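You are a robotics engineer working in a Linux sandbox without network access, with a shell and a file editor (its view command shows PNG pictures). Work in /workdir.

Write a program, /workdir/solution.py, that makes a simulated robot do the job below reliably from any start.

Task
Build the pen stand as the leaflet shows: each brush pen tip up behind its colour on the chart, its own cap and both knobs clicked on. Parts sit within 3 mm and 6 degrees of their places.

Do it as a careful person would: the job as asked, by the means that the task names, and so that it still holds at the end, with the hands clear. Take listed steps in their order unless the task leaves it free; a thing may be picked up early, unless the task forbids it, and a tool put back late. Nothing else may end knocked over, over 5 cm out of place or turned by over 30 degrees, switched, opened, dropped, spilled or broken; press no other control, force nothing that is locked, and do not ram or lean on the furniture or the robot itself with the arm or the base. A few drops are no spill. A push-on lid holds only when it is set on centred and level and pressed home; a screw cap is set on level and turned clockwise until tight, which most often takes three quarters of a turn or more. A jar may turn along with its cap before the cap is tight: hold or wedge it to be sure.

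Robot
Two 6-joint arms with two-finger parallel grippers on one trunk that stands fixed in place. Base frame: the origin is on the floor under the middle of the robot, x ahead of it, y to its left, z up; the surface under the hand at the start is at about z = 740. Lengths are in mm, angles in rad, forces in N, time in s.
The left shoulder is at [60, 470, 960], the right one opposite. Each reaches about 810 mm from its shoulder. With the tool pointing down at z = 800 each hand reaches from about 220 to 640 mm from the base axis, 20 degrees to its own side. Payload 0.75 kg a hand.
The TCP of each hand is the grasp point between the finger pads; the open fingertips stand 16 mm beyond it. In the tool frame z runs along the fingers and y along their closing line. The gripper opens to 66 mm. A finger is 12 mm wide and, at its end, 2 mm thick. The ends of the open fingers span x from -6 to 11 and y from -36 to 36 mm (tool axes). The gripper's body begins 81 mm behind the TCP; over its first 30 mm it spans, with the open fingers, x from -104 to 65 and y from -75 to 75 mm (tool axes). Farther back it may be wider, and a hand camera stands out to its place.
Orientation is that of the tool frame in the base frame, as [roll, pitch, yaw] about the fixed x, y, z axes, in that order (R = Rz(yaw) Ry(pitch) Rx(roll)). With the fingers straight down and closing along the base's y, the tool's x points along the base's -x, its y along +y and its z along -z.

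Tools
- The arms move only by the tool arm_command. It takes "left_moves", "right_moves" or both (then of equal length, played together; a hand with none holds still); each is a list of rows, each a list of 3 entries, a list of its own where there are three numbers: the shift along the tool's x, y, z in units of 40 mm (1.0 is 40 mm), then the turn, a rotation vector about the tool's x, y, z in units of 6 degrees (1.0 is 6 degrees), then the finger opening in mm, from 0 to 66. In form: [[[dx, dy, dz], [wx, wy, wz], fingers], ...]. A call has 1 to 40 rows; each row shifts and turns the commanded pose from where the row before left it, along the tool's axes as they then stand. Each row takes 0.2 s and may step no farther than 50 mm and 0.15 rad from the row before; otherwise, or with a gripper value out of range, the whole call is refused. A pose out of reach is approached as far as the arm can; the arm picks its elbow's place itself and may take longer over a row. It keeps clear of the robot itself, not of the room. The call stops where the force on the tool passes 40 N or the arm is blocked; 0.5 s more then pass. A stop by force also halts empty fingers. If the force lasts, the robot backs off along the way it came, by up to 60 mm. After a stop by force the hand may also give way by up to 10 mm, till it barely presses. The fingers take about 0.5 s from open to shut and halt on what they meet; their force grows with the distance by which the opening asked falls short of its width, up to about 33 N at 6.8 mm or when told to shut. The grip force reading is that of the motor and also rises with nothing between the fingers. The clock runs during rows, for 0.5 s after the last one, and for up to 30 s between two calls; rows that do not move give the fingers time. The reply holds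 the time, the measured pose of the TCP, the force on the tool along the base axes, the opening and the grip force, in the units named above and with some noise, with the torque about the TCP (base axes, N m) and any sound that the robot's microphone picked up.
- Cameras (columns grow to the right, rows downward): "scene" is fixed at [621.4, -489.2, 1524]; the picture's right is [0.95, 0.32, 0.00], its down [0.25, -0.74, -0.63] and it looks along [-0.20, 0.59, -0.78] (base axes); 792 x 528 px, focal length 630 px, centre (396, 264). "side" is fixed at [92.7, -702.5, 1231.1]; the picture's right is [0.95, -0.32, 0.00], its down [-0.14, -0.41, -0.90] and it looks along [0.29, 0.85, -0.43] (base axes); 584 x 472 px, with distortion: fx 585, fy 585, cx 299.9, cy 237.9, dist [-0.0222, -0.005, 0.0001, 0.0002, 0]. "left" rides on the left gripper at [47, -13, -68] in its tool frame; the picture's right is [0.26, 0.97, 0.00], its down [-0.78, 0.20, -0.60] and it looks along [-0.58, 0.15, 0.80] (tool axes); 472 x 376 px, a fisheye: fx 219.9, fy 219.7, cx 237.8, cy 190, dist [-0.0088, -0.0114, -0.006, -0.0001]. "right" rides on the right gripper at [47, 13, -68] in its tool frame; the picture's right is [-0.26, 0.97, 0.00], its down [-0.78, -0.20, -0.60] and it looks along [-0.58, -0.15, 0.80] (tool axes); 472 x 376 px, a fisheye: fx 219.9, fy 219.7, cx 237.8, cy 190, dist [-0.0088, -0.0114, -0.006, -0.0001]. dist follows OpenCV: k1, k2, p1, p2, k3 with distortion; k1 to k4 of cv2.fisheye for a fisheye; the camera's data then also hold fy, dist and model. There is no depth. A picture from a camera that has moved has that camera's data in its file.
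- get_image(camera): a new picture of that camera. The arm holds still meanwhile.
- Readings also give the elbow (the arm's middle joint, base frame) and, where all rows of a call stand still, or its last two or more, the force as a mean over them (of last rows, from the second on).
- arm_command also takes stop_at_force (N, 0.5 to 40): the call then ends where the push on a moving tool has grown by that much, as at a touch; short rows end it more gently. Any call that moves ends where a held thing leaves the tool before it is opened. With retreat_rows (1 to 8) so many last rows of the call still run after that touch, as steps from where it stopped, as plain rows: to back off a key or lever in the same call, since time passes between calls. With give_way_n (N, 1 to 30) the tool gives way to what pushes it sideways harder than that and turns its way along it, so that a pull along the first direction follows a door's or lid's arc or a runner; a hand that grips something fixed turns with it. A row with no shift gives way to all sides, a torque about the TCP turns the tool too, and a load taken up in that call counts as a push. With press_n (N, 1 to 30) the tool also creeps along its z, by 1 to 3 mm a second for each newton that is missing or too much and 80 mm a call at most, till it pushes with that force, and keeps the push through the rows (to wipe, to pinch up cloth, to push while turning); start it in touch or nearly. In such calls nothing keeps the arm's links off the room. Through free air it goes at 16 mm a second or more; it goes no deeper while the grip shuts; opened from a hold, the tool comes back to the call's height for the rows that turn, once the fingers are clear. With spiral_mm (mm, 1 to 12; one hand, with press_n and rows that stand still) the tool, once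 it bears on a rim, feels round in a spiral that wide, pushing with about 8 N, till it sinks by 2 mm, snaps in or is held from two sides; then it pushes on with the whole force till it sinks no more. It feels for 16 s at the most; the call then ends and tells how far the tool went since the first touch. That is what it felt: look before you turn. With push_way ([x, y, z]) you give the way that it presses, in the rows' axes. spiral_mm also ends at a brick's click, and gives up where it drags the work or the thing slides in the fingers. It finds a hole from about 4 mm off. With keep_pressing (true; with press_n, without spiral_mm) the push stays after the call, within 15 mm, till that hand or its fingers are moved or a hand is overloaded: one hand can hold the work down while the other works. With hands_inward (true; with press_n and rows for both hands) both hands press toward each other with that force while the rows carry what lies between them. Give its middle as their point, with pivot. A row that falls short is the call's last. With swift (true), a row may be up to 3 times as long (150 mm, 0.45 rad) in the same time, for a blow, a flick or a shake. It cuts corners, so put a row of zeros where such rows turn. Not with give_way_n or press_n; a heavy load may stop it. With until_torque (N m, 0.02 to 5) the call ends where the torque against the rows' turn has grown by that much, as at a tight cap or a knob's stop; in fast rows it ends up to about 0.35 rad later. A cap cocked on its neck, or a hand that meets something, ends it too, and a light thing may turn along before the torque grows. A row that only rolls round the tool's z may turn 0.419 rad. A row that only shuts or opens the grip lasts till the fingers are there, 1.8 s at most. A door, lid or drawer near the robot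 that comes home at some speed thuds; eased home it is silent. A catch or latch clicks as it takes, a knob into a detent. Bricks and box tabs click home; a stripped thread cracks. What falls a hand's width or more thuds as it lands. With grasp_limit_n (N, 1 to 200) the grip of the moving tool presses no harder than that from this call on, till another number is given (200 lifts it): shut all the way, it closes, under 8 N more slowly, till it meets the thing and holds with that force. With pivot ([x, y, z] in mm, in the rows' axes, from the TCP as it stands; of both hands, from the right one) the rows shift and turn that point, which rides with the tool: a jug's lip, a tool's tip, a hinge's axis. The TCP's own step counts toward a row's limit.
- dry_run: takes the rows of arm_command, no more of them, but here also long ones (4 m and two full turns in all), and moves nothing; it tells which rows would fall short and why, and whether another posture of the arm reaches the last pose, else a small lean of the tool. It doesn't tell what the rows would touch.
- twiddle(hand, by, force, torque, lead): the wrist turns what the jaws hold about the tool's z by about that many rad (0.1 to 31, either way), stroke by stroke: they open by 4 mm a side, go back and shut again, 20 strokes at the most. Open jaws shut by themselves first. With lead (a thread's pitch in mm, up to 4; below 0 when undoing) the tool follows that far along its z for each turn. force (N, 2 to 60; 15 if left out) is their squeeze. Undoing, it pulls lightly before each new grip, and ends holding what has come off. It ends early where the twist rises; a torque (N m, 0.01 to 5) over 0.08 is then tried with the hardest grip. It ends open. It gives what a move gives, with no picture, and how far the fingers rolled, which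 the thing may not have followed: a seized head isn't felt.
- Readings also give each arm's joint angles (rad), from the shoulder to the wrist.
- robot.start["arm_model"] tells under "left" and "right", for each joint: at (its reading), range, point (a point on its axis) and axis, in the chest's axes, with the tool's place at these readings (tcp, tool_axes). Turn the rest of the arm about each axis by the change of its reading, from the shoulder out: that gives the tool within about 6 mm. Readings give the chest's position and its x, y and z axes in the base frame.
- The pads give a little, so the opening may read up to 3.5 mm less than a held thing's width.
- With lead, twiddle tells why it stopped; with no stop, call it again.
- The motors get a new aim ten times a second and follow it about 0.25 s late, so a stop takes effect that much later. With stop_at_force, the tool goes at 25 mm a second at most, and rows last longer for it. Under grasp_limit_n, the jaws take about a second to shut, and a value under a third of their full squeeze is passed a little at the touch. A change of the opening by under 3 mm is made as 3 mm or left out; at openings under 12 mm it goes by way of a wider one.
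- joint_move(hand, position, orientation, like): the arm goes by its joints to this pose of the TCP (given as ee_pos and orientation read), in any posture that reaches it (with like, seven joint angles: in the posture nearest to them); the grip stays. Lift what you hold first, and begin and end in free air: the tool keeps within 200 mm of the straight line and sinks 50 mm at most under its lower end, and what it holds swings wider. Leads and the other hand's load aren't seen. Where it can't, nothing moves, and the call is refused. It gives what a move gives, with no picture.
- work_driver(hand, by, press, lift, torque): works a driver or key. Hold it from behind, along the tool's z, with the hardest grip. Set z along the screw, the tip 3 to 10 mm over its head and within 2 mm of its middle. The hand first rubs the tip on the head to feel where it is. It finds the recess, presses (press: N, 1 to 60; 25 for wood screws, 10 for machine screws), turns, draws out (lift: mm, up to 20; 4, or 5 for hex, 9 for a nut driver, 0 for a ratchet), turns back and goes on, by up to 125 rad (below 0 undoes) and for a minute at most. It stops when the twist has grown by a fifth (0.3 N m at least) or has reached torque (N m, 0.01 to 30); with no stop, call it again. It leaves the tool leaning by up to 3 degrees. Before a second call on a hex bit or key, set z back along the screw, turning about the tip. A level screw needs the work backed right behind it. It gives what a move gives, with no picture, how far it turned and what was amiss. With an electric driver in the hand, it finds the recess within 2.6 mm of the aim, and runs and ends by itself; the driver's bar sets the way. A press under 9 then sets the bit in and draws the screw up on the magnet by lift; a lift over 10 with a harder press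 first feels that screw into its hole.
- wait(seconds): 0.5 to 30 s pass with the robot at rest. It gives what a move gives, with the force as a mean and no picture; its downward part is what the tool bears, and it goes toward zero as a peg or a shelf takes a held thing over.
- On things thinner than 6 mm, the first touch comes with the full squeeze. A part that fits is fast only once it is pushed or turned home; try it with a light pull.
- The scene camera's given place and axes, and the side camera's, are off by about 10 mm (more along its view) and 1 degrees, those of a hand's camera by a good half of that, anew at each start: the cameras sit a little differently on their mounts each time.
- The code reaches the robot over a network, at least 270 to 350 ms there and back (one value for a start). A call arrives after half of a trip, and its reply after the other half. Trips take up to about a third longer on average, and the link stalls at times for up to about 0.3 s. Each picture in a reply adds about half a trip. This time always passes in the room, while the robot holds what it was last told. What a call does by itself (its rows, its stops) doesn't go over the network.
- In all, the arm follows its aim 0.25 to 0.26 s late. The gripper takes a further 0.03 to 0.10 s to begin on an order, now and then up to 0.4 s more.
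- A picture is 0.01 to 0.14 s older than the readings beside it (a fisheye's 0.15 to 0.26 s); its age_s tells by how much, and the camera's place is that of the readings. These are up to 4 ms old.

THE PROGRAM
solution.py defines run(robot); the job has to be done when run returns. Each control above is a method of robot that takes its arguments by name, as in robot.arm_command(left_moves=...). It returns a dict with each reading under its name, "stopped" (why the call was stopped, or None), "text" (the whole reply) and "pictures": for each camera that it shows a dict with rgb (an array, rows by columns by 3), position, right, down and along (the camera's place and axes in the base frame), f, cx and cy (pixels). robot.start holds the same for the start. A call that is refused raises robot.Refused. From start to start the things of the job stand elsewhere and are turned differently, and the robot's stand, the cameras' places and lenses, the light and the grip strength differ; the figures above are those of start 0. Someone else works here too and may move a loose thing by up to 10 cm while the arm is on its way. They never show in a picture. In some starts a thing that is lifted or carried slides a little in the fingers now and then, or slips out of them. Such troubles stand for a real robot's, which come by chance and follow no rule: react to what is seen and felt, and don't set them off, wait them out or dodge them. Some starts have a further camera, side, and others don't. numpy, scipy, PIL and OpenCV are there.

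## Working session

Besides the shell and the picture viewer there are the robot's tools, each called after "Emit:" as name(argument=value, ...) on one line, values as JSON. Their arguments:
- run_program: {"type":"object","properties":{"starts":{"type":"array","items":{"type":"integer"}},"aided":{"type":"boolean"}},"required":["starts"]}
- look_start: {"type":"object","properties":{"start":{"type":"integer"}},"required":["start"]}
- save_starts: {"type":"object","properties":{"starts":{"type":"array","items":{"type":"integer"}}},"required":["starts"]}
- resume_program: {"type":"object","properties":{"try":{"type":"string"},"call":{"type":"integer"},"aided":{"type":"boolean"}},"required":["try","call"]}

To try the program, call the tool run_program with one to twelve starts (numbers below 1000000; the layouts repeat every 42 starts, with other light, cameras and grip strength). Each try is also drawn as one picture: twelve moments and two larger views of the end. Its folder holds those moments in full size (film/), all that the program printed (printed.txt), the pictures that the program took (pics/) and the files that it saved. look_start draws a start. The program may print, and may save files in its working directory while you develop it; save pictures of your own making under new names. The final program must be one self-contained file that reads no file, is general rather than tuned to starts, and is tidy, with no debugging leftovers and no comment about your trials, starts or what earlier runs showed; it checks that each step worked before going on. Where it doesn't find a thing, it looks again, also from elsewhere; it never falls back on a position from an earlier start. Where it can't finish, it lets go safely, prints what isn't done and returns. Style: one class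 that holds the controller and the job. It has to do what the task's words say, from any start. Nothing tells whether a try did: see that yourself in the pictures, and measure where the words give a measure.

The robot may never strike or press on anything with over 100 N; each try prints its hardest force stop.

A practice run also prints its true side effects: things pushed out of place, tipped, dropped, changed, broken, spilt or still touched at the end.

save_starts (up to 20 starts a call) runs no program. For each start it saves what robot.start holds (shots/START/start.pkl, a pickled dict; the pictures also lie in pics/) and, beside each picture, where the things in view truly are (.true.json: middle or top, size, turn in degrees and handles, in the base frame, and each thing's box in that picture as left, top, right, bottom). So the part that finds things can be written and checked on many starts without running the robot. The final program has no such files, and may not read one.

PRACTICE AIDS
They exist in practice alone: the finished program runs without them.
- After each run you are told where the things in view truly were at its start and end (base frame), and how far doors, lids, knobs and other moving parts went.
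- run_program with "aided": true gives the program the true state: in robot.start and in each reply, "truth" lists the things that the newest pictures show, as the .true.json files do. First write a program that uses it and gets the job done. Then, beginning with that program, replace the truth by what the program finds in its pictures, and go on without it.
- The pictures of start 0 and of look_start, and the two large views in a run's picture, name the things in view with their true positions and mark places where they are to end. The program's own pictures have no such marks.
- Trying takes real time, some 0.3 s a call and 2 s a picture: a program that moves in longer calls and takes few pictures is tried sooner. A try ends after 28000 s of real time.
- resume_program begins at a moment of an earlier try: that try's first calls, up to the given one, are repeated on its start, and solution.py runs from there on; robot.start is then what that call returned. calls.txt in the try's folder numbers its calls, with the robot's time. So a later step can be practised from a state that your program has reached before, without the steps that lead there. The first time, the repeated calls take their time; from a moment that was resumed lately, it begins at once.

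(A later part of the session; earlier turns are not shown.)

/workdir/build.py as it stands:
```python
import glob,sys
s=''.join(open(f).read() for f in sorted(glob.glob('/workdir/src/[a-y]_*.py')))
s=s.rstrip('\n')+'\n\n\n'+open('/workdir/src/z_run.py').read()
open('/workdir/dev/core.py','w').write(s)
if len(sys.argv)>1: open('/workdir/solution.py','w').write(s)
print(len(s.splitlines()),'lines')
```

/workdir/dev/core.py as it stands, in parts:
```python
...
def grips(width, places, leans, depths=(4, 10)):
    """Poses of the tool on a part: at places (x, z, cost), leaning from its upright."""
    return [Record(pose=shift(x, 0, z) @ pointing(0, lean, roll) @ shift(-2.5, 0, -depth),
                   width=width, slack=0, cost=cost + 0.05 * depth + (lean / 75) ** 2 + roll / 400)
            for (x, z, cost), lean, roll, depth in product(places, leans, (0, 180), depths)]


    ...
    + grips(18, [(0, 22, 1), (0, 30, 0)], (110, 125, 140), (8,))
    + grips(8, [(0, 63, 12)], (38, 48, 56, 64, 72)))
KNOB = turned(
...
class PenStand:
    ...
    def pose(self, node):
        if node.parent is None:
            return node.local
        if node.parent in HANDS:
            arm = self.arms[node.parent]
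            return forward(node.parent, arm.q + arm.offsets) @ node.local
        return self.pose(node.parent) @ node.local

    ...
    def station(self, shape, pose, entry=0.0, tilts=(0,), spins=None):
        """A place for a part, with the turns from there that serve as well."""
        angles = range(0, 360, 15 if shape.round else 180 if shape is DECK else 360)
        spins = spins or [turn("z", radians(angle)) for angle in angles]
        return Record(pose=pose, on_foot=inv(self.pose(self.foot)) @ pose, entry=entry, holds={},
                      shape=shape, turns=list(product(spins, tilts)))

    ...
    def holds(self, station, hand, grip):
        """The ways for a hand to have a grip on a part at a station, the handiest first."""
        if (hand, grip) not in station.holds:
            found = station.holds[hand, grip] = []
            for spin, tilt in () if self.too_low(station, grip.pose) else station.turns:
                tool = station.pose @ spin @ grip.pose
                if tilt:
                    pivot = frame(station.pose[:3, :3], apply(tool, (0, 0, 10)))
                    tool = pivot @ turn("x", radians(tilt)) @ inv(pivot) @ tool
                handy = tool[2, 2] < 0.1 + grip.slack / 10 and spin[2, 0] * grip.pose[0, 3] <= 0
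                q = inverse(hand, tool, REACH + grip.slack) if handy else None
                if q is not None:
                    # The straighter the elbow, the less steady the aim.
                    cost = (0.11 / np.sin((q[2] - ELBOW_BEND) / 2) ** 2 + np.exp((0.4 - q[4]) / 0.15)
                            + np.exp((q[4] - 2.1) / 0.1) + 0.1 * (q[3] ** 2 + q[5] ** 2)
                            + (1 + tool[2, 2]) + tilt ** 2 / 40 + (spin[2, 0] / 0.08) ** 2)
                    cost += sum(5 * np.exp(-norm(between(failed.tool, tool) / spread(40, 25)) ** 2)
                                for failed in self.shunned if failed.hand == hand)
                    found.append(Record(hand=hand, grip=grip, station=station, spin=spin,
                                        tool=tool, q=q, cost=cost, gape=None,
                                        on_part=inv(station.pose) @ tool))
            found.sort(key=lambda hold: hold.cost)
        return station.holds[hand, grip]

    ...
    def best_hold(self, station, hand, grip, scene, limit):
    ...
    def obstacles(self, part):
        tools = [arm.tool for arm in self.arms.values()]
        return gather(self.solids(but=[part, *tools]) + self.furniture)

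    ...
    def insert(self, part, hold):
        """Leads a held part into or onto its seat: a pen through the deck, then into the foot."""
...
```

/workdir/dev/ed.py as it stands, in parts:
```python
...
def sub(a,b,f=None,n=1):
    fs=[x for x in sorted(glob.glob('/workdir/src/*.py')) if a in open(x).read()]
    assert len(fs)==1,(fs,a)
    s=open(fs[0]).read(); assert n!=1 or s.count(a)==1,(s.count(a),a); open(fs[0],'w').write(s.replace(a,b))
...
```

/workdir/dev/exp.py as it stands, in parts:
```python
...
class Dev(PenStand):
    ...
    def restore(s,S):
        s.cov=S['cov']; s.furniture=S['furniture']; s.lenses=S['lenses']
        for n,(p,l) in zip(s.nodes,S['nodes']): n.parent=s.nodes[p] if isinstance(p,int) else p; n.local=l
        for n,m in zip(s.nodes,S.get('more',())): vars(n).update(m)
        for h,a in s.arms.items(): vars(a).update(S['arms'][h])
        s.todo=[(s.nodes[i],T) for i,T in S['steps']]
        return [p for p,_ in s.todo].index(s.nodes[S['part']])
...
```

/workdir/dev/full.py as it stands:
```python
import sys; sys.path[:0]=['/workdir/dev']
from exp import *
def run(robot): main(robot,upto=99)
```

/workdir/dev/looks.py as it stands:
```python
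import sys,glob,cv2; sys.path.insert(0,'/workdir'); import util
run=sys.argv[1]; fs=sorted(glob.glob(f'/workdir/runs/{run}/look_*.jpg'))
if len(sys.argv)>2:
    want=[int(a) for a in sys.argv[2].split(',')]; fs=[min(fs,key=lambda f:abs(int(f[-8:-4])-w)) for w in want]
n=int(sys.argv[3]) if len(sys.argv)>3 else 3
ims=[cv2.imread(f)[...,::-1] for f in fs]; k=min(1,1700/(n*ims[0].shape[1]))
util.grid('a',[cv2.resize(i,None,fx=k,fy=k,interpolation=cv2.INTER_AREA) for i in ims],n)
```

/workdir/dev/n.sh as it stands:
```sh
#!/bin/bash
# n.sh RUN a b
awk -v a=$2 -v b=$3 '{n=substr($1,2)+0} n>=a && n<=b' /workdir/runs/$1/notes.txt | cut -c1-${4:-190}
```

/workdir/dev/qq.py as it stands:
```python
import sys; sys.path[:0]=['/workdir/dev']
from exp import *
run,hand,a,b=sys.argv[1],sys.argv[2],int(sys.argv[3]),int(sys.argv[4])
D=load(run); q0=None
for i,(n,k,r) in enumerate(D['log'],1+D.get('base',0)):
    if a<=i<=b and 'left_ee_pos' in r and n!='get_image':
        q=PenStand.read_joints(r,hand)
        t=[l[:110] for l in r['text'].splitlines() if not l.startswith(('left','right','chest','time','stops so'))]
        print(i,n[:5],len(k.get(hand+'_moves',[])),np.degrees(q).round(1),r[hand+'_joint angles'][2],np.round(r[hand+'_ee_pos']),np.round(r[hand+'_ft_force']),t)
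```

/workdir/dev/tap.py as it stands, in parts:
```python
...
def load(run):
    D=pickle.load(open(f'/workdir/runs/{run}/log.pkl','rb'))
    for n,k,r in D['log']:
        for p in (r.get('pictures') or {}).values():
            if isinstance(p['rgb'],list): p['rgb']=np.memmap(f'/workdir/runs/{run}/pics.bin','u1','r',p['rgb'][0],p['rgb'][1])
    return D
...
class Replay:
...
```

Emit:
resume_program(try="034_start12", call=106, aided=true)

```text
start 12: the program ran to its end; ended at 252 s after 7 calls; force stops 0; side effects: pen pillar0 is still touched; picture: runs/036_start12/film.png
truly, at the start (base frame, mm): pen stand foot middle [557.0, 6.0, 752.0], turned -92.0 degrees; pillar middle [648.0, 4.0, 776.0], turned -164.0 degrees; pillar middle [474.0, -399.0, 776.0], turned -128.0 degrees; pen deck middle [462.0, -176.0, 756.0], turned -88.0 degrees; colour chart middle [650.0, 168.0, 765.0], turned -86.0 degrees; red brush pen middle [388.0, 128.0, 759.0], turned -93.0 degrees; orange brush pen middle [393.0, 236.0, 759.0], turned -93.0 degrees; yellow brush pen middle [384.0, 55.0, 759.0], turned -93.0 degrees; green brush pen middle [391.0, 200.0, 759.0], turned -93.0 degrees; blue brush pen middle [395.0, 271.0, 759.0], turned -93.0 degrees; purple brush pen middle [386.0, 91.0, 759.0], turned -93.0 degrees; pink brush pen middle [389.0, 163.0, 759.0], turned -93.0 degrees; pillar knob middle [555.0, -244.0, 765.0], turned -69.0 degrees; pillar knob middle [577.0, -300.0, 765.0], turned -69.0 degrees; red brush pen cap middle [363.0, -94.0, 768.0], turned -90.0 degrees; orange brush pen cap middle [364.0, -214.0, 768.0], turned -90.0 degrees
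truly, at the end (base frame, mm): pen stand foot middle [557.0, 6.0, 752.0], turned -92.0 degrees; pillar middle [646.0, 5.0, 776.0], turned -168.0 degrees; pillar middle [474.0, -399.0, 776.0], turned -128.0 degrees; pen deck middle [462.0, -176.0, 756.0], turned -88.0 degrees; colour chart middle [650.0, 168.0, 765.0], turned -86.0 degrees; red brush pen middle [388.0, 128.0, 759.0], turned -93.0 degrees; orange brush pen middle [393.0, 236.0, 759.0], turned -93.0 degrees; yellow brush pen middle [384.0, 55.0, 759.0], turned -93.0 degrees; green brush pen middle [391.0, 200.0, 759.0], turned -93.0 degrees; blue brush pen middle [395.0, 271.0, 759.0], turned -93.0 degrees; purple brush pen middle [386.0, 91.0, 759.0], turned -93.0 degrees; pink brush pen middle [389.0, 163.0, 759.0], turned -93.0 degrees; pillar knob middle [555.0, -244.0, 765.0], turned -69.0 degrees; pillar knob middle [577.0, -300.0, 765.0], turned -69.0 degrees; red brush pen cap middle [363.0, -94.0, 768.0], turned -90.0 degrees; orange brush pen cap middle [364.0, -214.0, 768.0], turned -90.0 degrees
17.9 0.1 [([648.0, 4.0, 776.0], 0)]
13.3 0.4 [([648.0, 5.0, 776.0], 2)]
7.4 4.1 [([646.0, 5.0, 776.0], 2)]
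```

```bash
cd /workdir; cp runs/036_start12/a.png v/a.png
```

```text
(no output)
```

View /workdir/v/a.png

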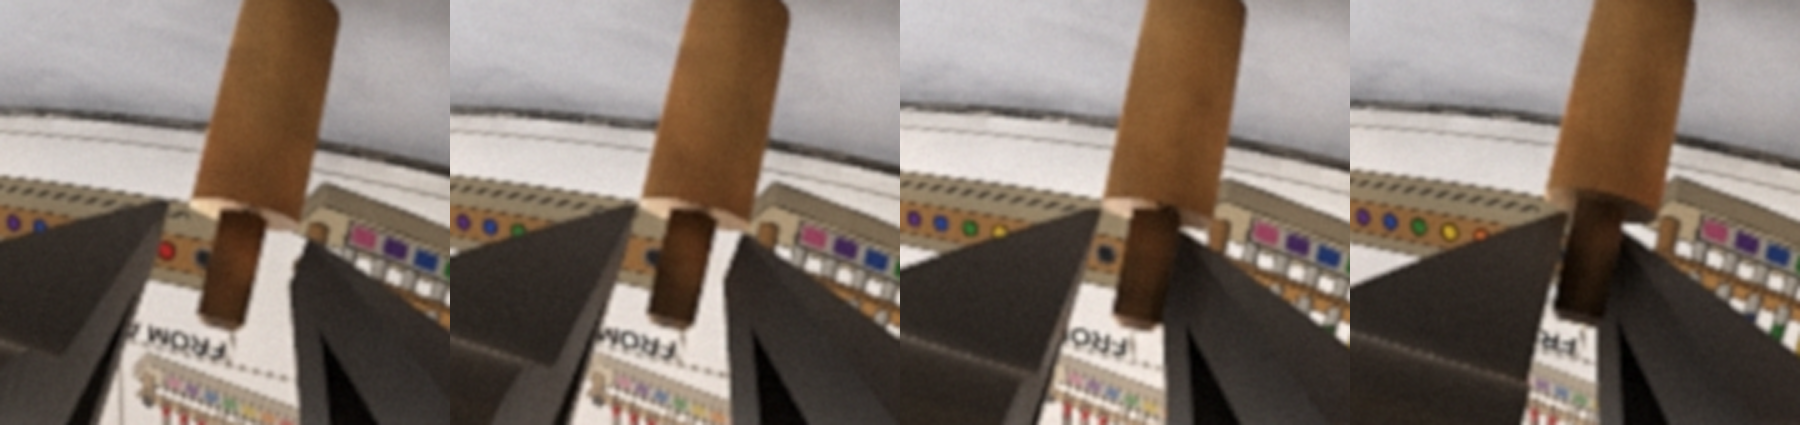

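```bash
cd /workdir; cp dev/full.py solution.py; sed -n 95,203p src/a_geometry.py; cat /tmp/p9b.py | head -30
```

```text
def unit(vectors):
    return vectors / (norm(vectors, axis=-1, keepdims=True) + 1e-12)


def spread(mm, degrees):
    """Standard deviations of a pose, one or three for the shift and for the turn."""
    return np.r_[np.ones(3) * mm, np.ones(3) * radians(degrees)]


# ---------------------------------------------------------------- the arms

UPPER_ARM, FOREARM, WRIST_TO_TCP, ELBOW_BEND = 305.9, 300.0, 199.7, 0.197
LOWEST = np.array([-3.0, -1.75, 0.1, -2.9, 0.25, -2.9])
HIGHEST = np.array([3.0, 1.19, 3.0, 2.9, 2.1, 2.9])
LIMITS = np.array([[-3.04, -1.8, 0.49, -3.04, -1.8, -3.04], [3.04, 1.225, 3.1, 3.04, 2.19, 3.04]])
REACH = 596.0
STIFFNESS = 1000 * np.array([280, 280, 220, 120, 140, 100])  # N mm per rad


def shoulder(hand):
    return np.array([60.0, -470.0 * SIDE[hand], 960.0])


def links(hand, q):
    """The frames at the six joints, and the tool's pose."""
    side = SIDE[hand]
    steps = (shift(*shoulder(hand)) @ turn("z", side * q[0]),
             turn("y", q[1] + ELBOW_BEND),
             shift(z=UPPER_ARM) @ turn("y", q[2] - ELBOW_BEND),
             shift(z=FOREARM) @ turn("z", side * q[3]),
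             turn("y", q[4]), turn("z", side * q[5]), shift(z=WRIST_TO_TCP))
    frames = [steps[0]]
    for step in steps[1:]:
        frames.append(frames[-1] @ step)
    return frames


def forward(hand, q):
    return links(hand, q)[-1]


def jacobian(hand, q):
    """The tool's small motion for a turn of each joint."""
    *joints, tool = links(hand, q)
    up, across = np.array([0, 0, 0, 0, 0, SIDE[hand]]), np.array([0, 0, 0, 0, 1, 0])
    back = inv(tool)
    return np.array([adjoint(back @ joint) @ axis for joint, axis in
                     zip(joints, (up, across, across, up, across, up))]).T


def inverse(hand, tool, reach=REACH):
    """Joint angles for a pose of the tool, or None if there are none."""
    side = SIDE[hand]
    x, y, z = wrist = tool[:3, 3] - WRIST_TO_TCP * tool[:3, 2] - shoulder(hand)
    span = norm(wrist)
    if not 170 < span < reach:
        return None
    heading, pitch = np.arctan2(y, x), np.arctan2(np.hypot(x, y), z)
    excess = UPPER_ARM ** 2 - FOREARM ** 2
    upper = pitch - np.arccos((span ** 2 + excess) / (2 * UPPER_ARM * span)) - ELBOW_BEND
    lower = pitch + np.arccos((span ** 2 - excess) / (2 * FOREARM * span))
    m = (turn("z", heading) @ turn("y", lower)).T @ tool
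    q = np.array([side * heading, upper, lower - upper, side * np.arctan2(m[1, 2], m[0, 2]),
                  np.arccos(np.clip(m[2, 2], -1, 1)), side * np.arctan2(m[2, 1], -m[2, 0])])
    slack = 0.1 * (reach > REACH)
    return q if (q > LOWEST - slack).all() and (q < HIGHEST + slack).all() else None


def approach(hand, q, tool):
    """Joint angles near q that bring the tool to a pose near its own, as far as they can."""
    weights = 1 / spread(1, 0.5)
    for _ in range(4):
        slopes = np.r_[jacobian(hand, q) * weights[:, None], 5.5 * np.eye(6)]
        wanted = np.r_[between(forward(hand, q), tool) * weights, np.zeros(6)]
        room = np.clip(LIMITS[0] - q, -0.1, -1e-6), np.clip(LIMITS[1] - q, 1e-6, 0.1)
        q = q + lsq_linear(slopes, wanted, room, method="bvls").x
    return q


def play(hand, q):
    """Where the joints come to rest from their aim after turning forward, and backward."""
    frames = links(hand, q)
    load = np.hypot(*(np.mean([frames[k][:2, 3] for k in (2, 3, 6)], 0) - shoulder(hand)[:2]))
    sag = radians([0, load / 340 - 0.6, 0, 0, 0.15, 0])
    friction = radians([0.12, load / 690 + 0.22, 0.36, 0.12, 0.15, 0.12])
    return np.array([sag - friction, sag + friction])


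def pointing(heading, lean, roll=0.0):
    """The tool leaning from straight down toward a heading, all in degrees."""
    return (turn("z", radians(heading)) @ turn("y", radians(180 - lean))
            @ turn("z", radians(roll)))


def rest_posture(hand):
    return inverse(hand, shift(340, -330 * SIDE[hand], 1000) @ pointing(0, 10))


def subdivided(hand, a, b, pace):
    """Postures from after a up to b, no farther apart than one row may step."""
    probes = [forward(hand, q) for q in np.linspace(a, b, 5)]
    steps = np.array([between(*pair) for pair in zip(probes, probes[1:])])
    count = max(4 * norm(steps[:, :3], axis=1).max() / pace, abs(b - a).max() / 0.18,
                4 * norm(steps[:, 3:], axis=1).max() / 0.125)
    return np.linspace(a, b, int(count) + 2)[1:]


import sys; sys.path[:0]=['/workdir/dev']
from exp import *
D=load('033_start9'); ps=Dev(Replay(D)); ps.seen=[]; ps.shown=[]
S=pickle.load(open('runs/033_start9/snaps.pkl','rb')); k=ps.restore(S[max(S)]); p,place=ps.todo[k]; t=time.time()
for _ in range(4):
    goal=ps.station(p.shape,ps.foot.local@place,p.shape.entry)
    h=ps.plan(p,goal); arm=ps.arms[h.hand]; arm.holds=p; arm.grip=h.grip; p.parent=arm.tool; p.local=inv(h.grip.pose)
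    g=ps.plan(p,goal); arm.holds=None; p.parent=None; p.local=g.station.pose@g.spin
    print(h.hand,np.degrees(np.arccos(-h.grip.pose[2,2])).round(),h.tool[:3,2].round(2),h.tool[:3,3].round(),round(h.cost,1),h.gape,'->',g.station.pose[:3,2:].T.round(1).tolist(),round(g.cost,1),round(time.time()-t))
    if g.station is goal: break
```

```bash
cd /workdir; cat > /tmp/p12.py <<'E'
import sys; sys.path[:0]=['/workdir/dev']
from exp import *
run=sys.argv[1]
D=load(run); ps=Dev(Replay(D)); ps.seen=[]; ps.shown=[]
S=pickle.load(open(f'runs/{run}/snaps.pkl','rb')); k=ps.restore(S[int(sys.argv[2])]); p,place=ps.todo[k]
goal=ps.station(p.shape,ps.foot.local@place,p.shape.entry); scene=ps.obstacles(p)
st=ps.station(p.shape,ps.pose(p),12)
for hand in HANDS:
  for g in p.shape.grips:
    a=ps.best_hold(st,hand,g,scene,60)
    if a:
        b=ps.best_hold(goal,hand,g,scene,60)
        print(hand,np.degrees(np.arccos(-g.pose[2,2])).round(),g.pose[:3,3].round(),'roll',g.pose[1,1].round(),round(g.cost,1),round(a.cost,1),np.degrees(a.q).round(),b and round(b.cost,1))
E
python3 /tmp/p12.py 034_start12 101
```

```text
left 56.0 [-7.  0. 71.] roll 1.0 13.1 4.2 [ 41.  67.  42. -32.  18.  37.] 1.8
left 72.0 [-9.  0. 68.] roll 1.0 13.4 6.7 [  42.   67.   54. -137.   17.  142.] 2.2
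right 56.0 [-7.  0. 71.] roll 1.0 13.1 4.3 [ 41.  67.  42. -32.  17.  38.] None
right 72.0 [-9.  0. 68.] roll 1.0 13.4 6.7 [  42.   67.   54. -138.   17.  143.] None
```

```bash
cd /workdir; cat > solution.py <<'E'
import numpy as np, cv2
def run(robot):
    def show(r):
        print(r['left_ee_pos'],r['left_gripper_width'], r['left_grip_force'], [(t['centre'],t.get('tilt')) for t in r.get('truth') or [] if t['name'].endswith('pillar')][:1])
    z=[0,0,0]
    show(robot.arm_command(left_moves=[[[1/40,0,-8/40],z,24]]+[[[0,0,1e-4],z,24]]*2))
    for w in (13,7,5,3,0):
        show(robot.arm_command(left_moves=[[[0,0,1e-4],z,w]]*4))
E
```

```text
(no output)
```

Emit:
resume_program(try="034_start12", call=106, aided=true)

```text
start 12: the program ran to its end; ended at 255 s after 6 calls; force stops 0; side effects: pen pillar0 is still touched; picture: runs/037_start12/film.png
truly, at the start (base frame, mm): pen stand foot middle [557.0, 6.0, 752.0], turned -92.0 degrees; pillar middle [648.0, 4.0, 776.0], turned -164.0 degrees; pillar middle [474.0, -399.0, 776.0], turned -128.0 degrees; pen deck middle [462.0, -176.0, 756.0], turned -88.0 degrees; colour chart middle [650.0, 168.0, 765.0], turned -86.0 degrees; red brush pen middle [388.0, 128.0, 759.0], turned -93.0 degrees; orange brush pen middle [393.0, 236.0, 759.0], turned -93.0 degrees; yellow brush pen middle [384.0, 55.0, 759.0], turned -93.0 degrees; green brush pen middle [391.0, 200.0, 759.0], turned -93.0 degrees; blue brush pen middle [395.0, 271.0, 759.0], turned -93.0 degrees; purple brush pen middle [386.0, 91.0, 759.0], turned -93.0 degrees; pink brush pen middle [389.0, 163.0, 759.0], turned -93.0 degrees; pillar knob middle [555.0, -244.0, 765.0], turned -69.0 degrees; pillar knob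 middle [577.0, -300.0, 765.0], turned -69.0 degrees; red brush pen cap middle [363.0, -94.0, 768.0], turned -90.0 degrees; orange brush pen cap middle [364.0, -214.0, 768.0], turned -90.0 degrees
truly, at the end (base frame, mm): pen stand foot middle [557.0, 6.0, 752.0], turned -92.0 degrees; pillar middle [649.0, 6.0, 779.0], turned -164.0 degrees; pillar middle [474.0, -399.0, 776.0], turned -128.0 degrees; pen deck middle [462.0, -176.0, 756.0], turned -88.0 degrees; colour chart middle [650.0, 168.0, 765.0], turned -86.0 degrees; red brush pen middle [388.0, 128.0, 759.0], turned -93.0 degrees; orange brush pen middle [393.0, 236.0, 759.0], turned -93.0 degrees; yellow brush pen middle [384.0, 55.0, 759.0], turned -93.0 degrees; green brush pen middle [391.0, 200.0, 759.0], turned -93.0 degrees; blue brush pen middle [395.0, 271.0, 759.0], turned -93.0 degrees; purple brush pen middle [386.0, 91.0, 759.0], turned -93.0 degrees; pink brush pen middle [389.0, 163.0, 759.0], turned -93.0 degrees; pillar knob middle [555.0, -244.0, 765.0], turned -69.0 degrees; pillar knob middle [577.0, -300.0, 765.0], turned -69.0 degrees; red brush pen cap middle [363.0, -94.0, 768.0], turned -90.0 degrees; orange brush pen cap middle [364.0, -214.0, 768.0], turned -90.0 degrees
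[635.7, 16.5, 789.6] 24.2 0.2 [([648.0, 4.0, 776.0], 0)]
[635.2, 16.3, 789.8] 16.0 15.6 [([649.0, 6.0, 776.0], 4)]
[635.9, 16.5, 790.6] 15.6 33.3 [([649.0, 6.0, 777.0], 5)]
[636.0, 16.4, 791.1] 15.6 32.8 [([649.0, 6.0, 778.0], 5)]
[636.1, 16.3, 791.8] 15.6 33.6 [([649.0, 6.0, 778.0], 5)]
[636.1, 16.3, 792.3] 15.6 33.1 [([649.0, 6.0, 779.0], 5)]
```

```bash
cd /workdir; cp dev/full.py solution.py; cat > /tmp/p12.py <<'E'
import sys; sys.path[:0]=['/workdir/dev']
from exp import *
run=sys.argv[1]
D=load(run); ps=Dev(Replay(D)); ps.seen=[]; ps.shown=[]
S=pickle.load(open(f'runs/{run}/snaps.pkl','rb')); k=ps.restore(S[int(sys.argv[2])]); p,place=ps.todo[k]
goal=ps.station(p.shape,ps.foot.local@place,p.shape.entry); scene=ps.obstacles(p)
st=ps.station(p.shape,ps.pose(p),12)
for hand in HANDS:
  for g in grips(18,[(0,37,1.5),(0,45,3),(0,48,4)],(48,52,56,60,64,68,72,76,83,90)):
    g.slack=float(sys.argv[3])
    a=ps.best_hold(st,hand,g,scene,60)
    if a:
        b=ps.best_hold(goal,hand,g,scene,60)
        print(hand,np.degrees(np.arccos(-g.pose[2,2])).round(),g.pose[:3,3].round(),'roll',g.pose[1,1].round(),round(g.cost,1),round(a.cost,1),np.degrees(a.q).round(1),b and round(b.cost,1))
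E
python3 /tmp/p12.py 034_start12 101 2 | grep left;  python3 /tmp/p12.py 033_start13 79 2; cat dev/plantest.py
```

```text
left 52.0 [-6.  0. 45.] roll 1.0 2.5 4.6 [ 41.   72.2  34.7 -22.8  23.4  27.7] 1.7
left 56.0 [-2.  0. 41.] roll 1.0 2.3 7.5 [ 41.1  72.7  36.6 -32.   17.8  36.8] 1.9
left 56.0 [-7.  0. 45.] roll 1.0 2.6 5.8 [ 41.2  70.3  40.8 -35.5  16.3  40.5] 1.8
left 48.0 [-9. -0. 50.] roll -1.0 4.4 8.0 [ 37.   72.6  30.7  11.8  29.6 164.2] 1.7
left 52.0 [-2.  0. 49.] roll 1.0 3.7 5.4 [ 37.   73.3  31.4  15.1  24.3 -19. ] 1.7
left 52.0 [-6.  0. 53.] roll 1.0 4.0 4.3 [ 41.   71.1  35.2 -22.4  23.8  27.3] 1.7
left 56.0 [-2.  0. 49.] roll 1.0 3.8 5.1 [ 41.1  71.6  37.3 -31.4  18.1  36.1] 1.8
left 56.0 [-7.  0. 53.] roll 1.0 4.1 4.7 [ 41.2  69.3  41.4 -34.6  16.7  39.6] 1.8
left 60.0 [-2.  0. 49.] roll 1.0 3.8 7.7 [ 41.2  70.4  42.1 -51.4  12.6  56.2] 1.9
left 60.0 [-7.  0. 52.] roll 1.0 4.1 5.3 [ 32.2  73.1  35.9  60.7  27.4 -72.7] 1.9
left 48.0 [-9. -0. 53.] roll -1.0 5.4 7.0 [ 37.   72.2  30.9  11.7  29.8 164.2] 1.6
left 52.0 [-2.  0. 52.] roll 1.0 4.7 5.2 [ 37.   72.9  31.7  15.   24.5 -18.9] 1.7
left 52.0 [-6.  0. 56.] roll 1.0 5.0 4.2 [ 36.9  70.2  36.4  16.4  22.5 -20.4] 1.7
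left 56.0 [-2.  0. 52.] roll 1.0 4.8 4.9 [ 41.1  71.1  37.6 -31.1  18.3  35.9] 1.8
left 56.0 [-7.  0. 56.] roll 1.0 5.1 4.6 [ 41.2  68.9  41.6 -34.3  16.9  39.2] 1.8
left 60.0 [-2.  0. 52.] roll 1.0 4.8 6.7 [ 41.2  70.   42.3 -50.8  12.7  55.6] 1.9
left 60.0 [-7.  0. 55.] roll 1.0 5.1 4.9 [ 32.2  72.6  36.2  60.4  27.5 -72.4] 1.9
left 64.0 [-2.  0. 52.] roll 1.0 4.9 11.3 [ 41.4  69.6  45.7 -84.1  10.4  88.8] 2.1
left 64.0 [-8.  0. 55.] roll 1.0 5.2 6.3 [ 46.   73.6  37.  -73.3  29.   85.6] 2.0
right 52.0 [-6.  0. 45.] roll 1.0 2.5 22.8 [ 29.5  72.   34.9 -44.9  33.4  58.9] 1.8
right 56.0 [-7.  0. 45.] roll 1.0 2.6 22.1 [ 29.9  70.6  40.3 -57.2  29.5  71.1] 2.0
right 48.0 [-9. -0. 50.] roll -1.0 4.4 14.4 [  29.2   72.6   30.6  -35.8   38.4 -130.1] 1.7
right 52.0 [-6.  0. 53.] roll 1.0 4.0 12.5 [ 29.5  71.   35.5 -44.4  33.7  58.3] 1.8
right 52.0 [-9. -0. 49.] roll -1.0 4.4 14.7 [  29.6   70.3   37.6  -46.1   32.8 -119.7] 1.9
right 56.0 [-7.  0. 53.] roll 1.0 4.1 11.0 [ 29.9  69.5  40.9 -56.5  29.8  70.3] 1.9
right 60.0 [-2.  0. 49.] roll 1.0 3.8 13.6 [ 30.   70.8  41.4 -67.4  28.   80.7] 2.1
right 60.0 [-7.  0. 52.] roll 1.0 4.1 10.8 [ 30.3  68.9  44.7 -70.   27.7  83.8] 2.0
right 64.0 [-2.  0. 49.] roll 1.0 3.9 22.1 [ 30.3  70.6  44.3 -81.1  27.4  94.3] 2.2
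right 64.0 [-8.  0. 52.] roll 1.0 4.2 12.1 [ 30.6  68.8  47.5 -83.7  27.5  97.4] 2.2
right 68.0 [-8.  0. 51.] roll 1.0 4.3 15.7 [ 30.9  69.3  49.4 -96.3  28.7 109.7] 2.4
right 48.0 [-1.  0. 53.] roll 1.0 4.6 8.7 [ 25.3  69.3  36.8 -16.9  27.4  21.9] 1.7
right 48.0 [-6.  0. 57.] roll 1.0 4.9 8.3 [ 25.3  67.1  40.5 -17.9  26.   23.1] 1.7
right 48.0 [-9. -0. 53.] roll -1.0 5.4 11.4 [  29.2   72.3   30.8  -35.7   38.5 -130.3] 1.7
right 52.0 [-6.  0. 56.] roll 1.0 5.0 8.0 [ 29.5  70.6  35.7 -44.2  33.9  58. ] 1.8
right 52.0 [-5. -0. 48.] roll -1.0 5.1 24.3 [  29.4   72.2   33.8  -43.9   34.  -122.3] 2.1
right 52.0 [-9. -0. 52.] roll -1.0 5.4 10.2 [  29.6   70.    37.8  -45.9   32.9 -119.9] 1.8
right 56.0 [-2.  0. 52.] roll 1.0 4.8 21.5 [ 29.6  71.2  37.5 -53.9  30.6  67.3] 1.9
right 56.0 [-7.  0. 56.] roll 1.0 5.1 7.8 [ 29.9  69.1  41.1 -56.2  29.9  70. ] 1.9
right 60.0 [-7.  0. 55.] roll 1.0 5.1 8.4 [ 30.3  68.5  44.9 -69.6  27.8  83.4] 2.0
right 64.0 [-8.  0. 55.] roll 1.0 5.2 8.4 [ 30.6  68.4  47.7 -83.4  27.5  97. ] 2.2
right 68.0 [-3.  0. 52.] roll 1.0 5.0 24.7 [ 30.6  70.5  46.6 -93.6  28.3 106.5] 2.3
right 68.0 [-8.  0. 54.] roll 1.0 5.3 11.3 [ 30.9  68.9  49.7 -96.   28.7 109.4] 2.3
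import sys; sys.path[:0]=['/workdir/dev']
from tap import *
from multiprocessing import Pool
class R: pass
def scene(s,seed=0):
    r=R(); r.start=util.load(s); ps=PenStand(r); T=util.truth(s); rng=np.random.default_rng(s+seed)
    def get(n): return [t for t in T if t['name']==n]
    def up(t,h): return shift(*t['centre'])@turn('z',radians(t['yaw']))@shift(z=h)
    ps.foot.local=up(T[0],12); ps.deck.local=up(get('pen deck')[0],-4); ps.chart.local=up(get('colour chart')[0],-20)
    for p,t in zip(ps.pillars,sorted(get('pillar'),key=lambda t:-t['centre'][1])): p.local=up(t,-35.75) if t['tilt']<45 else up(t,0)@LYING@shift(z=-35)
    for p,t in zip(ps.knobs,get('pillar knob')): p.local=up(t,-9)
    for p,c in zip(ps.pens,COLOURS):
        t=get(c+' brush pen')[0]; p.local=shift(*t['centre'][:2],758.5)@turn('z',radians(t['yaw']+90))@LYING@shift(z=-68.5)
    a,b=get('red brush pen cap')[0],get('orange brush pen cap')[0]; c0=np.array(a['centre'][:2],float); way=np.array([0,1.])
    if a['tilt']<45 and b['tilt']<45: way=unit(c0-b['centre'][:2])
    elif a['tilt']>45: c0=np.array(b['centre'][:2])+120*way
    sites=[shift(*c0+40*k*way,TABLE)@turn('z',-np.arctan2(*way)) for k in (0,-3,2,-4,-1,1,-2)]
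    for p,site in zip(ps.caps,sites): p.local=site@shift(z=10)
    ps.furnish(); pegs=gather([(PEG,x) for x in sites])
    for k in rng.permutation(7)[:2]:
        p=ps.caps[k]; oth=gather(ps.solids([p]))
        while 1:
            low=rng.random()<.3; p.local=sites[k]@turn('z',rng.uniform(0,6.28))@shift(rng.uniform(-12,12),rng.uniform(14,40 if low else 18),8.7 if low else 18.7)@LYING@shift(z=-18)
            cl=apply(p.local,np.vstack([ring(8.3,z) for z in range(0,37,4)]))
            if distance(cl,pegs).min()>0 and distance(cl,oth).min()>0 and (low or abs((inv(sites[k])@p.local@shift(z=18))[0,3])<17): break
    return ps
def one(s):
    ps=scene(s); t0=time.time(); out=[]
    for step in ps.steps():
      out.append('|')
      for p,place in step:
        d='~' if p not in ps.pens and abs(p.local[2,2])<.5 else ''
        try:
            for _ in range(4):
                goal=ps.station(p.shape,ps.foot.local@place,p.shape.entry,spins=CHART_ENTRIES if p is ps.chart else None)
                h=ps.plan(p,goal); arm=ps.arms[h.hand]; arm.holds=p; arm.grip=h.grip; p.parent=arm.tool; p.local=inv(h.grip.pose)
                g=ps.plan(p,goal); arm.holds=None; p.parent=None; p.local=g.station.pose@g.spin
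                lean=np.degrees(np.arccos(-h.grip.pose[2,2])); c=h.cost+g.cost+h.grip.cost
                d+=f"{h.hand[0].upper()}{lean:.0f}"+('s' if h.grip.slack else '')+(f":{c:.0f}" if c>12 else '')+('' if g.station is goal else '>')
                if g.station is goal: break
            else: d+='XXX'
        except Trouble: d+='XXX'
        for arm in ps.arms.values(): arm.holds=None
        out.append(d); p.parent=ps.foot; p.local=place
    return f"{s} x{ps.foot.local[0,3]:.0f} {time.time()-t0:.0f}s "+' '.join(out)
if __name__=='__main__':
    with Pool(2) as P:
        for s in P.imap(one,[int(a) for a in sys.argv[1:]]): print(s,flush=True)
```

```bash
cd /workdir; cat dev/ed.py; python3 - <<'E'
import sys; sys.path.insert(0,'dev')
from ed import *
sub('''    + grips(8, [(0, 63, 12)], (38, 48, 56, 64, 72)))''','''    + grips(18, [(0, 48, 5)], (42, 48, 52, 56, 60, 64), (10,)))''')
sub('''                            + np.exp((q[4] - 2.1) / 0.1) + 0.1 * (q[3] ** 2 + q[5] ** 2)
''','''                            + np.exp((q[4] - 2.1) / 0.1) + np.exp((q[1] - 1.21) / 0.008)
                            + 0.1 * (q[3] ** 2 + q[5] ** 2)
''')
E
python3 build.py; time python3 dev/plantest.py 12 13 15 23 28 33 34 36 7 9 | cut -c1-200
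```

```text
import glob
def sub(a,b,f=None,n=1):
    fs=[x for x in sorted(glob.glob('/workdir/src/*.py')) if a in open(x).read()]
    assert len(fs)==1,(fs,a)
    s=open(fs[0]).read(); assert n!=1 or s.count(a)==1,(s.count(a),a); open(fs[0],'w').write(s.replace(a,b))
def method(name,text):
    import re
    for x in sorted(glob.glob('/workdir/src/*.py')):
        s=open(x).read(); m=re.search(r'^    def '+name+r'\(.*?(?=^    (def |@|# ---)|\Z)',s,re.S|re.M)
        if m: open(x,'w').write(s[:m.start()]+(text.strip('\n')+'\n\n' if text else '')+s[m.end():]); return
    assert 0,name
2120 lines
12 x557 83s | L56s R15 | R36 | R15>L15 R15 | L8 | L78 L60 L78 L60 L68 L78 L90>R90 | L27 ~R76 L38 R38 R38 ~R56 R27
13 x514 88s | L38 R56s:15 | L18 | R25>L0 R25 | L0 | L78 L53 L78 L53 L53 L78 L78 | ~L90 L27 L15 ~R64:12 L15 L27 L27
15 x571 94s | L48 R56s | L27 | R15>L15 R25 | L0 | L78 L60 L78 L60 L60 L78 L78 | L27 R15>L27 ~L64 ~R76 R48 R38 R38
23 x521 94s | R38>L27 R15 | L27 | R15>L0 R15 | L8 | L78 L53 L68 L60 L68 L68 L68 | L27 R56 ~L76 R38 R38 ~R76 R27
28 x528 117s | L15 R27 | R36 | R0>L15 R15 | L0 | L60 L60 L78 L60 L68 L78 L90>R60 | L27 ~R64 L27 R38 R27 ~R76 R27
33 x404 100s | L27 R48 | R9 | R35 R0 | L0 | L68 L53 L68 L60 L60 L68 L68 | R27 ~R48 R27 R15 ~R90s:22 R15 R15
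34 x518 64s | R48 R38 | R27 | R43 R15 | L8 | L78 L78 R78 L78 L68 R78 R90 | R38 R38 ~R64 R27 R27 R15 ~R56
36 x517 68s | R56 R27 | R27 | R50 R15 | L8 | L68 L60 L78 L78 L68 R78 R90:13 | ~R76 ~R64 L27 R27 R27 R27 R15
7 x452 107s | L27 L48 | R27 | R0>L0 R0 | L0 | L78 L78 L78 L60 L60 L78 L60 | ~L90s:20 L38 L15 R27 L27 ~R90 R15
9 x513 111s | L52 ~R48 | R27 | R43 R0 | L8 | L68 L60 L68 L68 L68 R90 L90>R68 | L27 R38 R27 ~R48 R27 R15 ~R56
real	7m53.741s
user	15m18.188s
sys	0m0.373s
```

```bash
cd /workdir; dev/n.sh 034_start9 105 170 170 | grep -v "track\|down" | head -40
```

```text
[107]  look r pillar 0.99 0.91 true [539, -440, 749] t90 est [543.6 -441.2 748.9]
[111] TROUBLE the right hand does not get to the pillar
[112] plan pillar take  right grip 110.00 [-8.4 0.0 21.6] lean 19.56 q [11.0 51.0 70.0 -16.0 72.0 134.0] gape 16 cost 3.86
[116]  look r pillar 0.96 0.91 true [539, -440, 749] t90 est [543.9 -440.6 749.0]
[118] TROUBLE the right hand does not get to the pillar
[119] plan pillar take  right grip 110.00 [-6.7 -0.0 16.9] lean 19.82 q [12.0 52.0 68.0 -16.0 72.0 -46.0] gape 16 cost 8.45
[123]  look r pillar 0.99 0.91 true [539, -440, 749] t90 est [543.9 -441.0 748.9]
[126] TROUBLE the right hand does not get to the pillar
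[127] plan pillar take  right grip 110.00 [-8.4 0.0 21.6] lean 19.34 q [11.0 51.0 70.0 -16.0 71.0 133.0] gape 16 cost 8.83
[131]  look r pillar 0.96 0.94 true [539, -440, 749] t90 est [544.0 -440.6 749.0]
[134] TROUBLE the right hand does not get to the pillar
[135] plan pillar take  right grip 110.00 [-8.4 0.0 29.6] lean 19.66 q [10.0 51.0 71.0 -17.0 71.0 133.0] gape 16 cost 14.40
[139]  look r pillar 0.94 0.91 true [539, -440, 749] t90 est [544.2 -440.5 749.2]
[141] TROUBLE the right hand does not get to the pillar
[142] plan pillar take  right grip 110.00 [-6.7 -0.0 24.9] lean 19.87 q [11.0 51.0 70.0 -17.0 71.0 -46.0] gape 16 cost 13.84
[146]  look r pillar 0.96 0.97 true [532, -437, 749] t90 est [537.1 -438.0 749.1]
[149] TROUBLE the right hand does not get to the pillar
[150] plan pillar take  right grip 110.00 [-6.7 -0.0 24.9] lean 19.20 q [11.0 50.0 74.0 -17.0 69.0 -47.0] gape 16 cost 17.49
[154]  look r pillar 0.97 0.95 true [532, -437, 749] t90 est [536.7 -438.3 748.9]
[158] TROUBLE the right hand does not get to the pillar
[159] plan pillar take  right grip 110.00 [-8.4 0.0 29.6] lean 18.80 q [11.0 49.0 75.0 -17.0 68.0 133.0] gape 16 cost 17.99
[163]  look r pillar 0.96 0.89 true [532, -437, 749] t90 est [536.4 -437.5 749.2]
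[167] TROUBLE the right hand does not get to the pillar
[168] plan pillar take  right grip 110.00 [-6.7 -0.0 24.9] lean 19.20 q [11.0 50.0 74.0 -17.0 69.0 -47.0] gape 16 cost 22.26
```

```bash
cd /workdir; python3 dev/qq.py 034_start9 right 105 112; python3 dev/qq.py 034_start9 right 168 180; dev/n.sh 034_start9 168 185 | head; python3 dev/looks.py 034_start9 107,123,172 3
```

```text
106 arm_c 4 [ 11.7  50.6  66.2 -13.9  77.7 -48.5] 0.0 [ 550. -417.  781.] [ 0. -0.  1.] []
108 arm_c 6 [ 11.4  51.8  67.9 -14.3  74.  -47.8] 0.0 [ 548. -420.  760.] [2. 2. 3.] []
109 arm_c 2 [ 11.5  51.8  68.6 -14.4  73.2 -47.7] 0.0 [ 548. -420.  758.] [ 7.  3. -1.] []
110 arm_c 2 [ 11.5  51.5  69.1 -14.5  72.6 -48. ] 0.0 [ 547. -420.  758.] [ 6.  4. -3.] []
111 arm_c 2 [ 11.5  51.7  68.6 -14.4  73.4 -47.7] 0.0 [ 547. -420.  759.] [-8.  2.  1.] []
112 arm_c 6 [ 11.   47.7  67.6 -13.8  78.5 -49.2] 0.0 [ 548. -423.  800.] [-1. -0. -3.] []
168 arm_c 6 [ 10.   44.3  73.9 -14.1  74.9 130.7] 0.0 [ 535. -434.  802.] [ 2.  2. -2.] []
169 arm_c 29 [ 11.1  45.4  70.5 -14.4  78.1 -49.1] 0.0 [ 540. -425.  808.] [2. 1. 2.] []
171 arm_c 4 [ 10.4  47.7  72.5 -14.3  73.4 -48.8] 0.0 [ 538. -430.  778.] [3. 0. 2.] []
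173 arm_c 2 [ 10.5  47.4  73.5 -14.4  72.5 -48.5] 0.0 [ 536. -430.  776.] [ 7.  1. -2.] []
174 arm_c 6 [ 10.9  48.8  74.6 -14.7  69.5 -48.4] 0.0 [ 535. -427.  758.] [1. 2. 2.] []
175 arm_c 2 [ 10.8  49.   74.3 -14.6  69.7 -48.4] 0.0 [ 535. -427.  758.] [-8.  2.  1.] []
176 arm_c 2 [ 10.8  49.   74.3 -14.5  69.6 -48.3] 0.0 [ 535. -427.  757.] [4. 5. 3.] []
177 arm_c 2 [ 10.9  49.   74.6 -14.7  69.3 -48.4] 0.0 [ 535. -427.  756.] [-1.  4.  4.] []
178 arm_c 2 [ 10.9  49.4  73.7 -14.5  70.3 -47.8] 0.0 [ 535. -427.  757.] [-2.  4.  0.] []
179 arm_c 4 [ 10.4  49.4  73.6 -14.5  70.2 -47.9] 0.0 [ 536. -430.  757.] [1. 4. 1.] []
180 arm_c 6 [  9.6  44.8  73.1 -14.1  75.3 -49.6] 0.0 [ 537. -437.  801.] [ 0.  1. -4.] []
[168] plan pillar take  right grip 110.00 [-6.7 -0.0 24.9] lean 19.20 q [11.0 50.0 74.0 -17.0 69.0 -47.0] gape 16 cost 22.26
[172]  look r pillar 0.96 0.96 true [532, -437, 749] t90 est [536.3 -437.9 749.1]
[181]  track r [0.91] [-0.3 -0.1 1.4 -0.5 0.4 0.0] doubt 1.79 w 16.60 true [533, -446, 795] t90 est [538.0 -447.1 793.6]
[181] plan pillar put  right grip 110.40 [-6.5 -0.1 23.5] lean 20.40 q [54.0 65.0 43.0 17.0 85.0 51.0] gape 16 cost 2.69
[183]  track r f0.44 f0.41 [0.9] [-0.4 -0.1 1.4 -0.5 0.6 -0.0] doubt 1.36 w 16.60 true [320, -2, 770] t89 est [324.0 -2.7 770.5]
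[185]  track r f0.32 f0.33 [0.91] [-0.4 -0.1 1.4 -0.4 0.7 -0.0] doubt 1.34 w 16.60 true [320, 0, 759] t89 est [323.2 -0.4 758.5]
```

View /workdir/v/a.png

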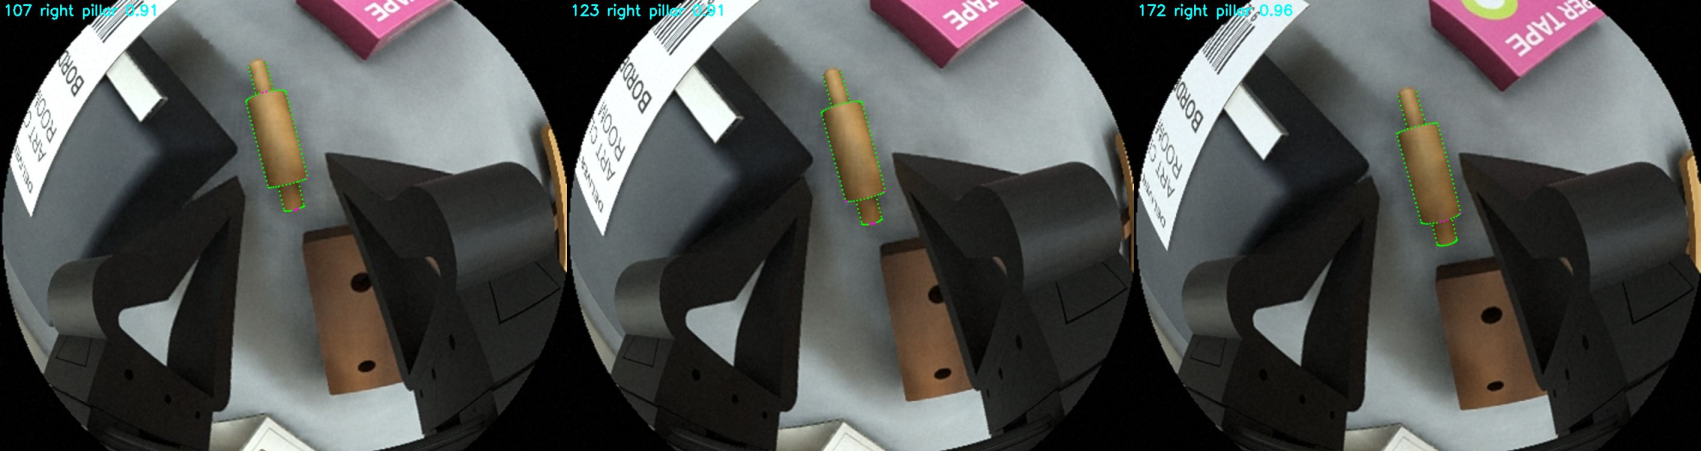

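```bash
cd /workdir; dev/n.sh 034_start30 570 660 200 | cut -c1-200 | head -50
```

```text
[570]   above [-0.0 0.6 0.0 0.1 0.2 0.1] F [0.8 -1.6 2.6]
[571]   down [-0.6 0.8 11.4 0.1 0.2 -0.1] F [1.0 -1.1 1.9]
[572]   down [-0.6 0.7 7.6 0.1 0.2 -0.1] F [1.1 0.2 2.2]
[573]   down [-0.5 0.4 4.1 0.1 0.2 -0.1] F [1.8 -0.5 1.9]
[574]   down [-0.4 0.3 0.1 0.1 0.2 -0.1] F [0.2 -0.3 2.1]
[575]   down [1.0 -0.7 -0.6 -0.2 -0.2 -0.1] F [0.9 -1.2 5.0]
[576]    TEXT ['heard: snap']
[577]   down [-0.2 0.5 -2.0 -0.0 -0.1 -0.5] F [4.9 -4.6 5.7]
[581]  seated l yellow cap 1.15 0.64 True 
[581] === done yellow cap 1162
[583]  end l green cap 0.29 0.50
[586]  end r green cap 0.24 0.99
[587] odds -0.78
[587] plan green cap take  right grip 56.00 [-6.9 0.0 37.7] lean 33.91 q [39.0 42.0 94.0 8.0 78.0 10.0] gape 16 cost 0.87
[591]  look r green cap 0.78 0.66 
[596]  track r [0.73, 0.67, 0.65] [6.5 -0.1 -2.6 0.1 0.3 -0.0] doubt 1.79 w 15.10 
[596] odds 0.78
[596] plan green cap put GOAL right grip 56.32 [-13.6 0.1 40.2] lean 56.25 q [65.0 54.0 51.0 -57.0 47.0 78.0] gape 10 cost 2.48
[598]  track r f0.00 d0.99 [0.87, 0.8, 0.73, 0.68] [7.0 -0.2 -2.7 0.0 0.3 -0.0] doubt 1.26 w 15.10 
[600]  end l green cap 0.41 0.84
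[600] odds -6.83
[600] TROUBLE the green cap slid in the fingers
[603]  track r f0.94 d0.00 [0.93] [6.7 -0.1 33.3 179.9 0.0 -0.3] doubt 1.01 w 15.10 
[605]  track r f0.95 d0.00 [0.93] [6.8 -0.1 33.3 179.9 0.0 -0.3] doubt 0.95 w 15.10 
[606]   down [0.1 -0.2 3.9 0.1 -0.4 0.2] F [-3.2 -2.5 2.3]
[607]   down [0.4 -0.3 0.4 0.2 -0.4 0.1] F [-2.5 -4.0 3.1]
[608]   down [0.9 0.8 -0.3 0.4 -0.4 0.1] F [-2.9 -2.8 4.5]
[611] plan blue cap take  left grip 15.00 [0.9 0.0 30.4] lean 14.74 q [65.0 49.0 68.0 7.0 49.0 -29.0] gape 16 cost 0.98
[616]  look l blue cap 1.00 1.00 
[622]  track l [0.88, 0.81, 0.74, 0.69] [1.8 0.1 1.3 -0.3 -0.3 -0.0] doubt 2.39 w 15.50 
[622] plan blue cap put GOAL left grip 14.69 [-0.7 -0.3 29.1] lean 14.70 q [41.0 30.0 81.0 -4.0 55.0 16.0] gape 16 cost 0.79
[624]  track l f0.89 d0.84 [0.88] [1.9 0.1 1.4 -0.2 -0.3 -0.0] doubt 0.87 w 15.50 
[626]  track l f0.83 d0.84 [0.79, 0.74, 0.67] [2.0 0.1 1.3 -0.2 -0.3 -0.0] doubt 0.76 w 15.50 
[627]   above [-0.6 -0.1 1.3 -0.3 -0.0 -0.0] F [-2.1 2.5 0.7]
[628]   down [-1.1 1.9 9.9 0.1 0.0 -0.1] F [0.4 -0.9 2.6]
[629]   down [-0.5 1.3 4.7 0.2 0.2 -0.1] F [-2.8 2.8 0.0]
[630]   down [-0.5 0.9 -0.2 0.0 0.0 -0.0] F [1.8 -1.2 3.7]
[631]   down [1.5 -0.6 -0.4 -0.3 -0.5 0.1] F [1.9 -1.7 6.7]
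[632]    TEXT ['heard: snap']
[633]   down [0.5 0.5 -1.9 -0.2 -0.1 -0.1] F [2.0 -0.6 3.7]
[637]  seated l blue cap 1.05 0.58 True 
[637] === done blue cap 1284
[637] plan purple cap take  left grip 0.00 [2.5 0.0 30.0] lean 0.35 q [64.0 44.0 77.0 -0.0 59.0 -26.0] gape 16 cost 0.79
[641]  look l purple cap 0.99 1.00 
[645]  track l [0.87, 0.8, 0.78] [0.5 0.2 0.7 0.2 -0.0 -0.0] doubt 1.39 w 15.30 
[645] plan purple cap put GOAL left grip 0.23 [2.1 -0.1 29.3] lean 0.33 q [37.0 36.0 70.0 0.0 75.0 -20.0] gape 16 cost 0.89
[647]  track l f0.99 d0.76 [0.74, 0.67, 0.65] [0.4 0.3 0.5 0.3 -0.1 -0.0] doubt 0.80 w 15.30 
[649]  track l f0.99 d0.83 [0.77, 0.61, 0.64] [0.5 0.3 0.5 0.4 -0.2 -0.0] doubt 0.75 w 15.30 
[651]   above [-0.0 0.2 1.1 -0.1 -0.1 -0.2] F [4.0 -2.6 -1.0]
[652]   down [-0.5 0.8 10.8 0.0 0.1 -0.2] F [1.0 -1.2 1.1]
```

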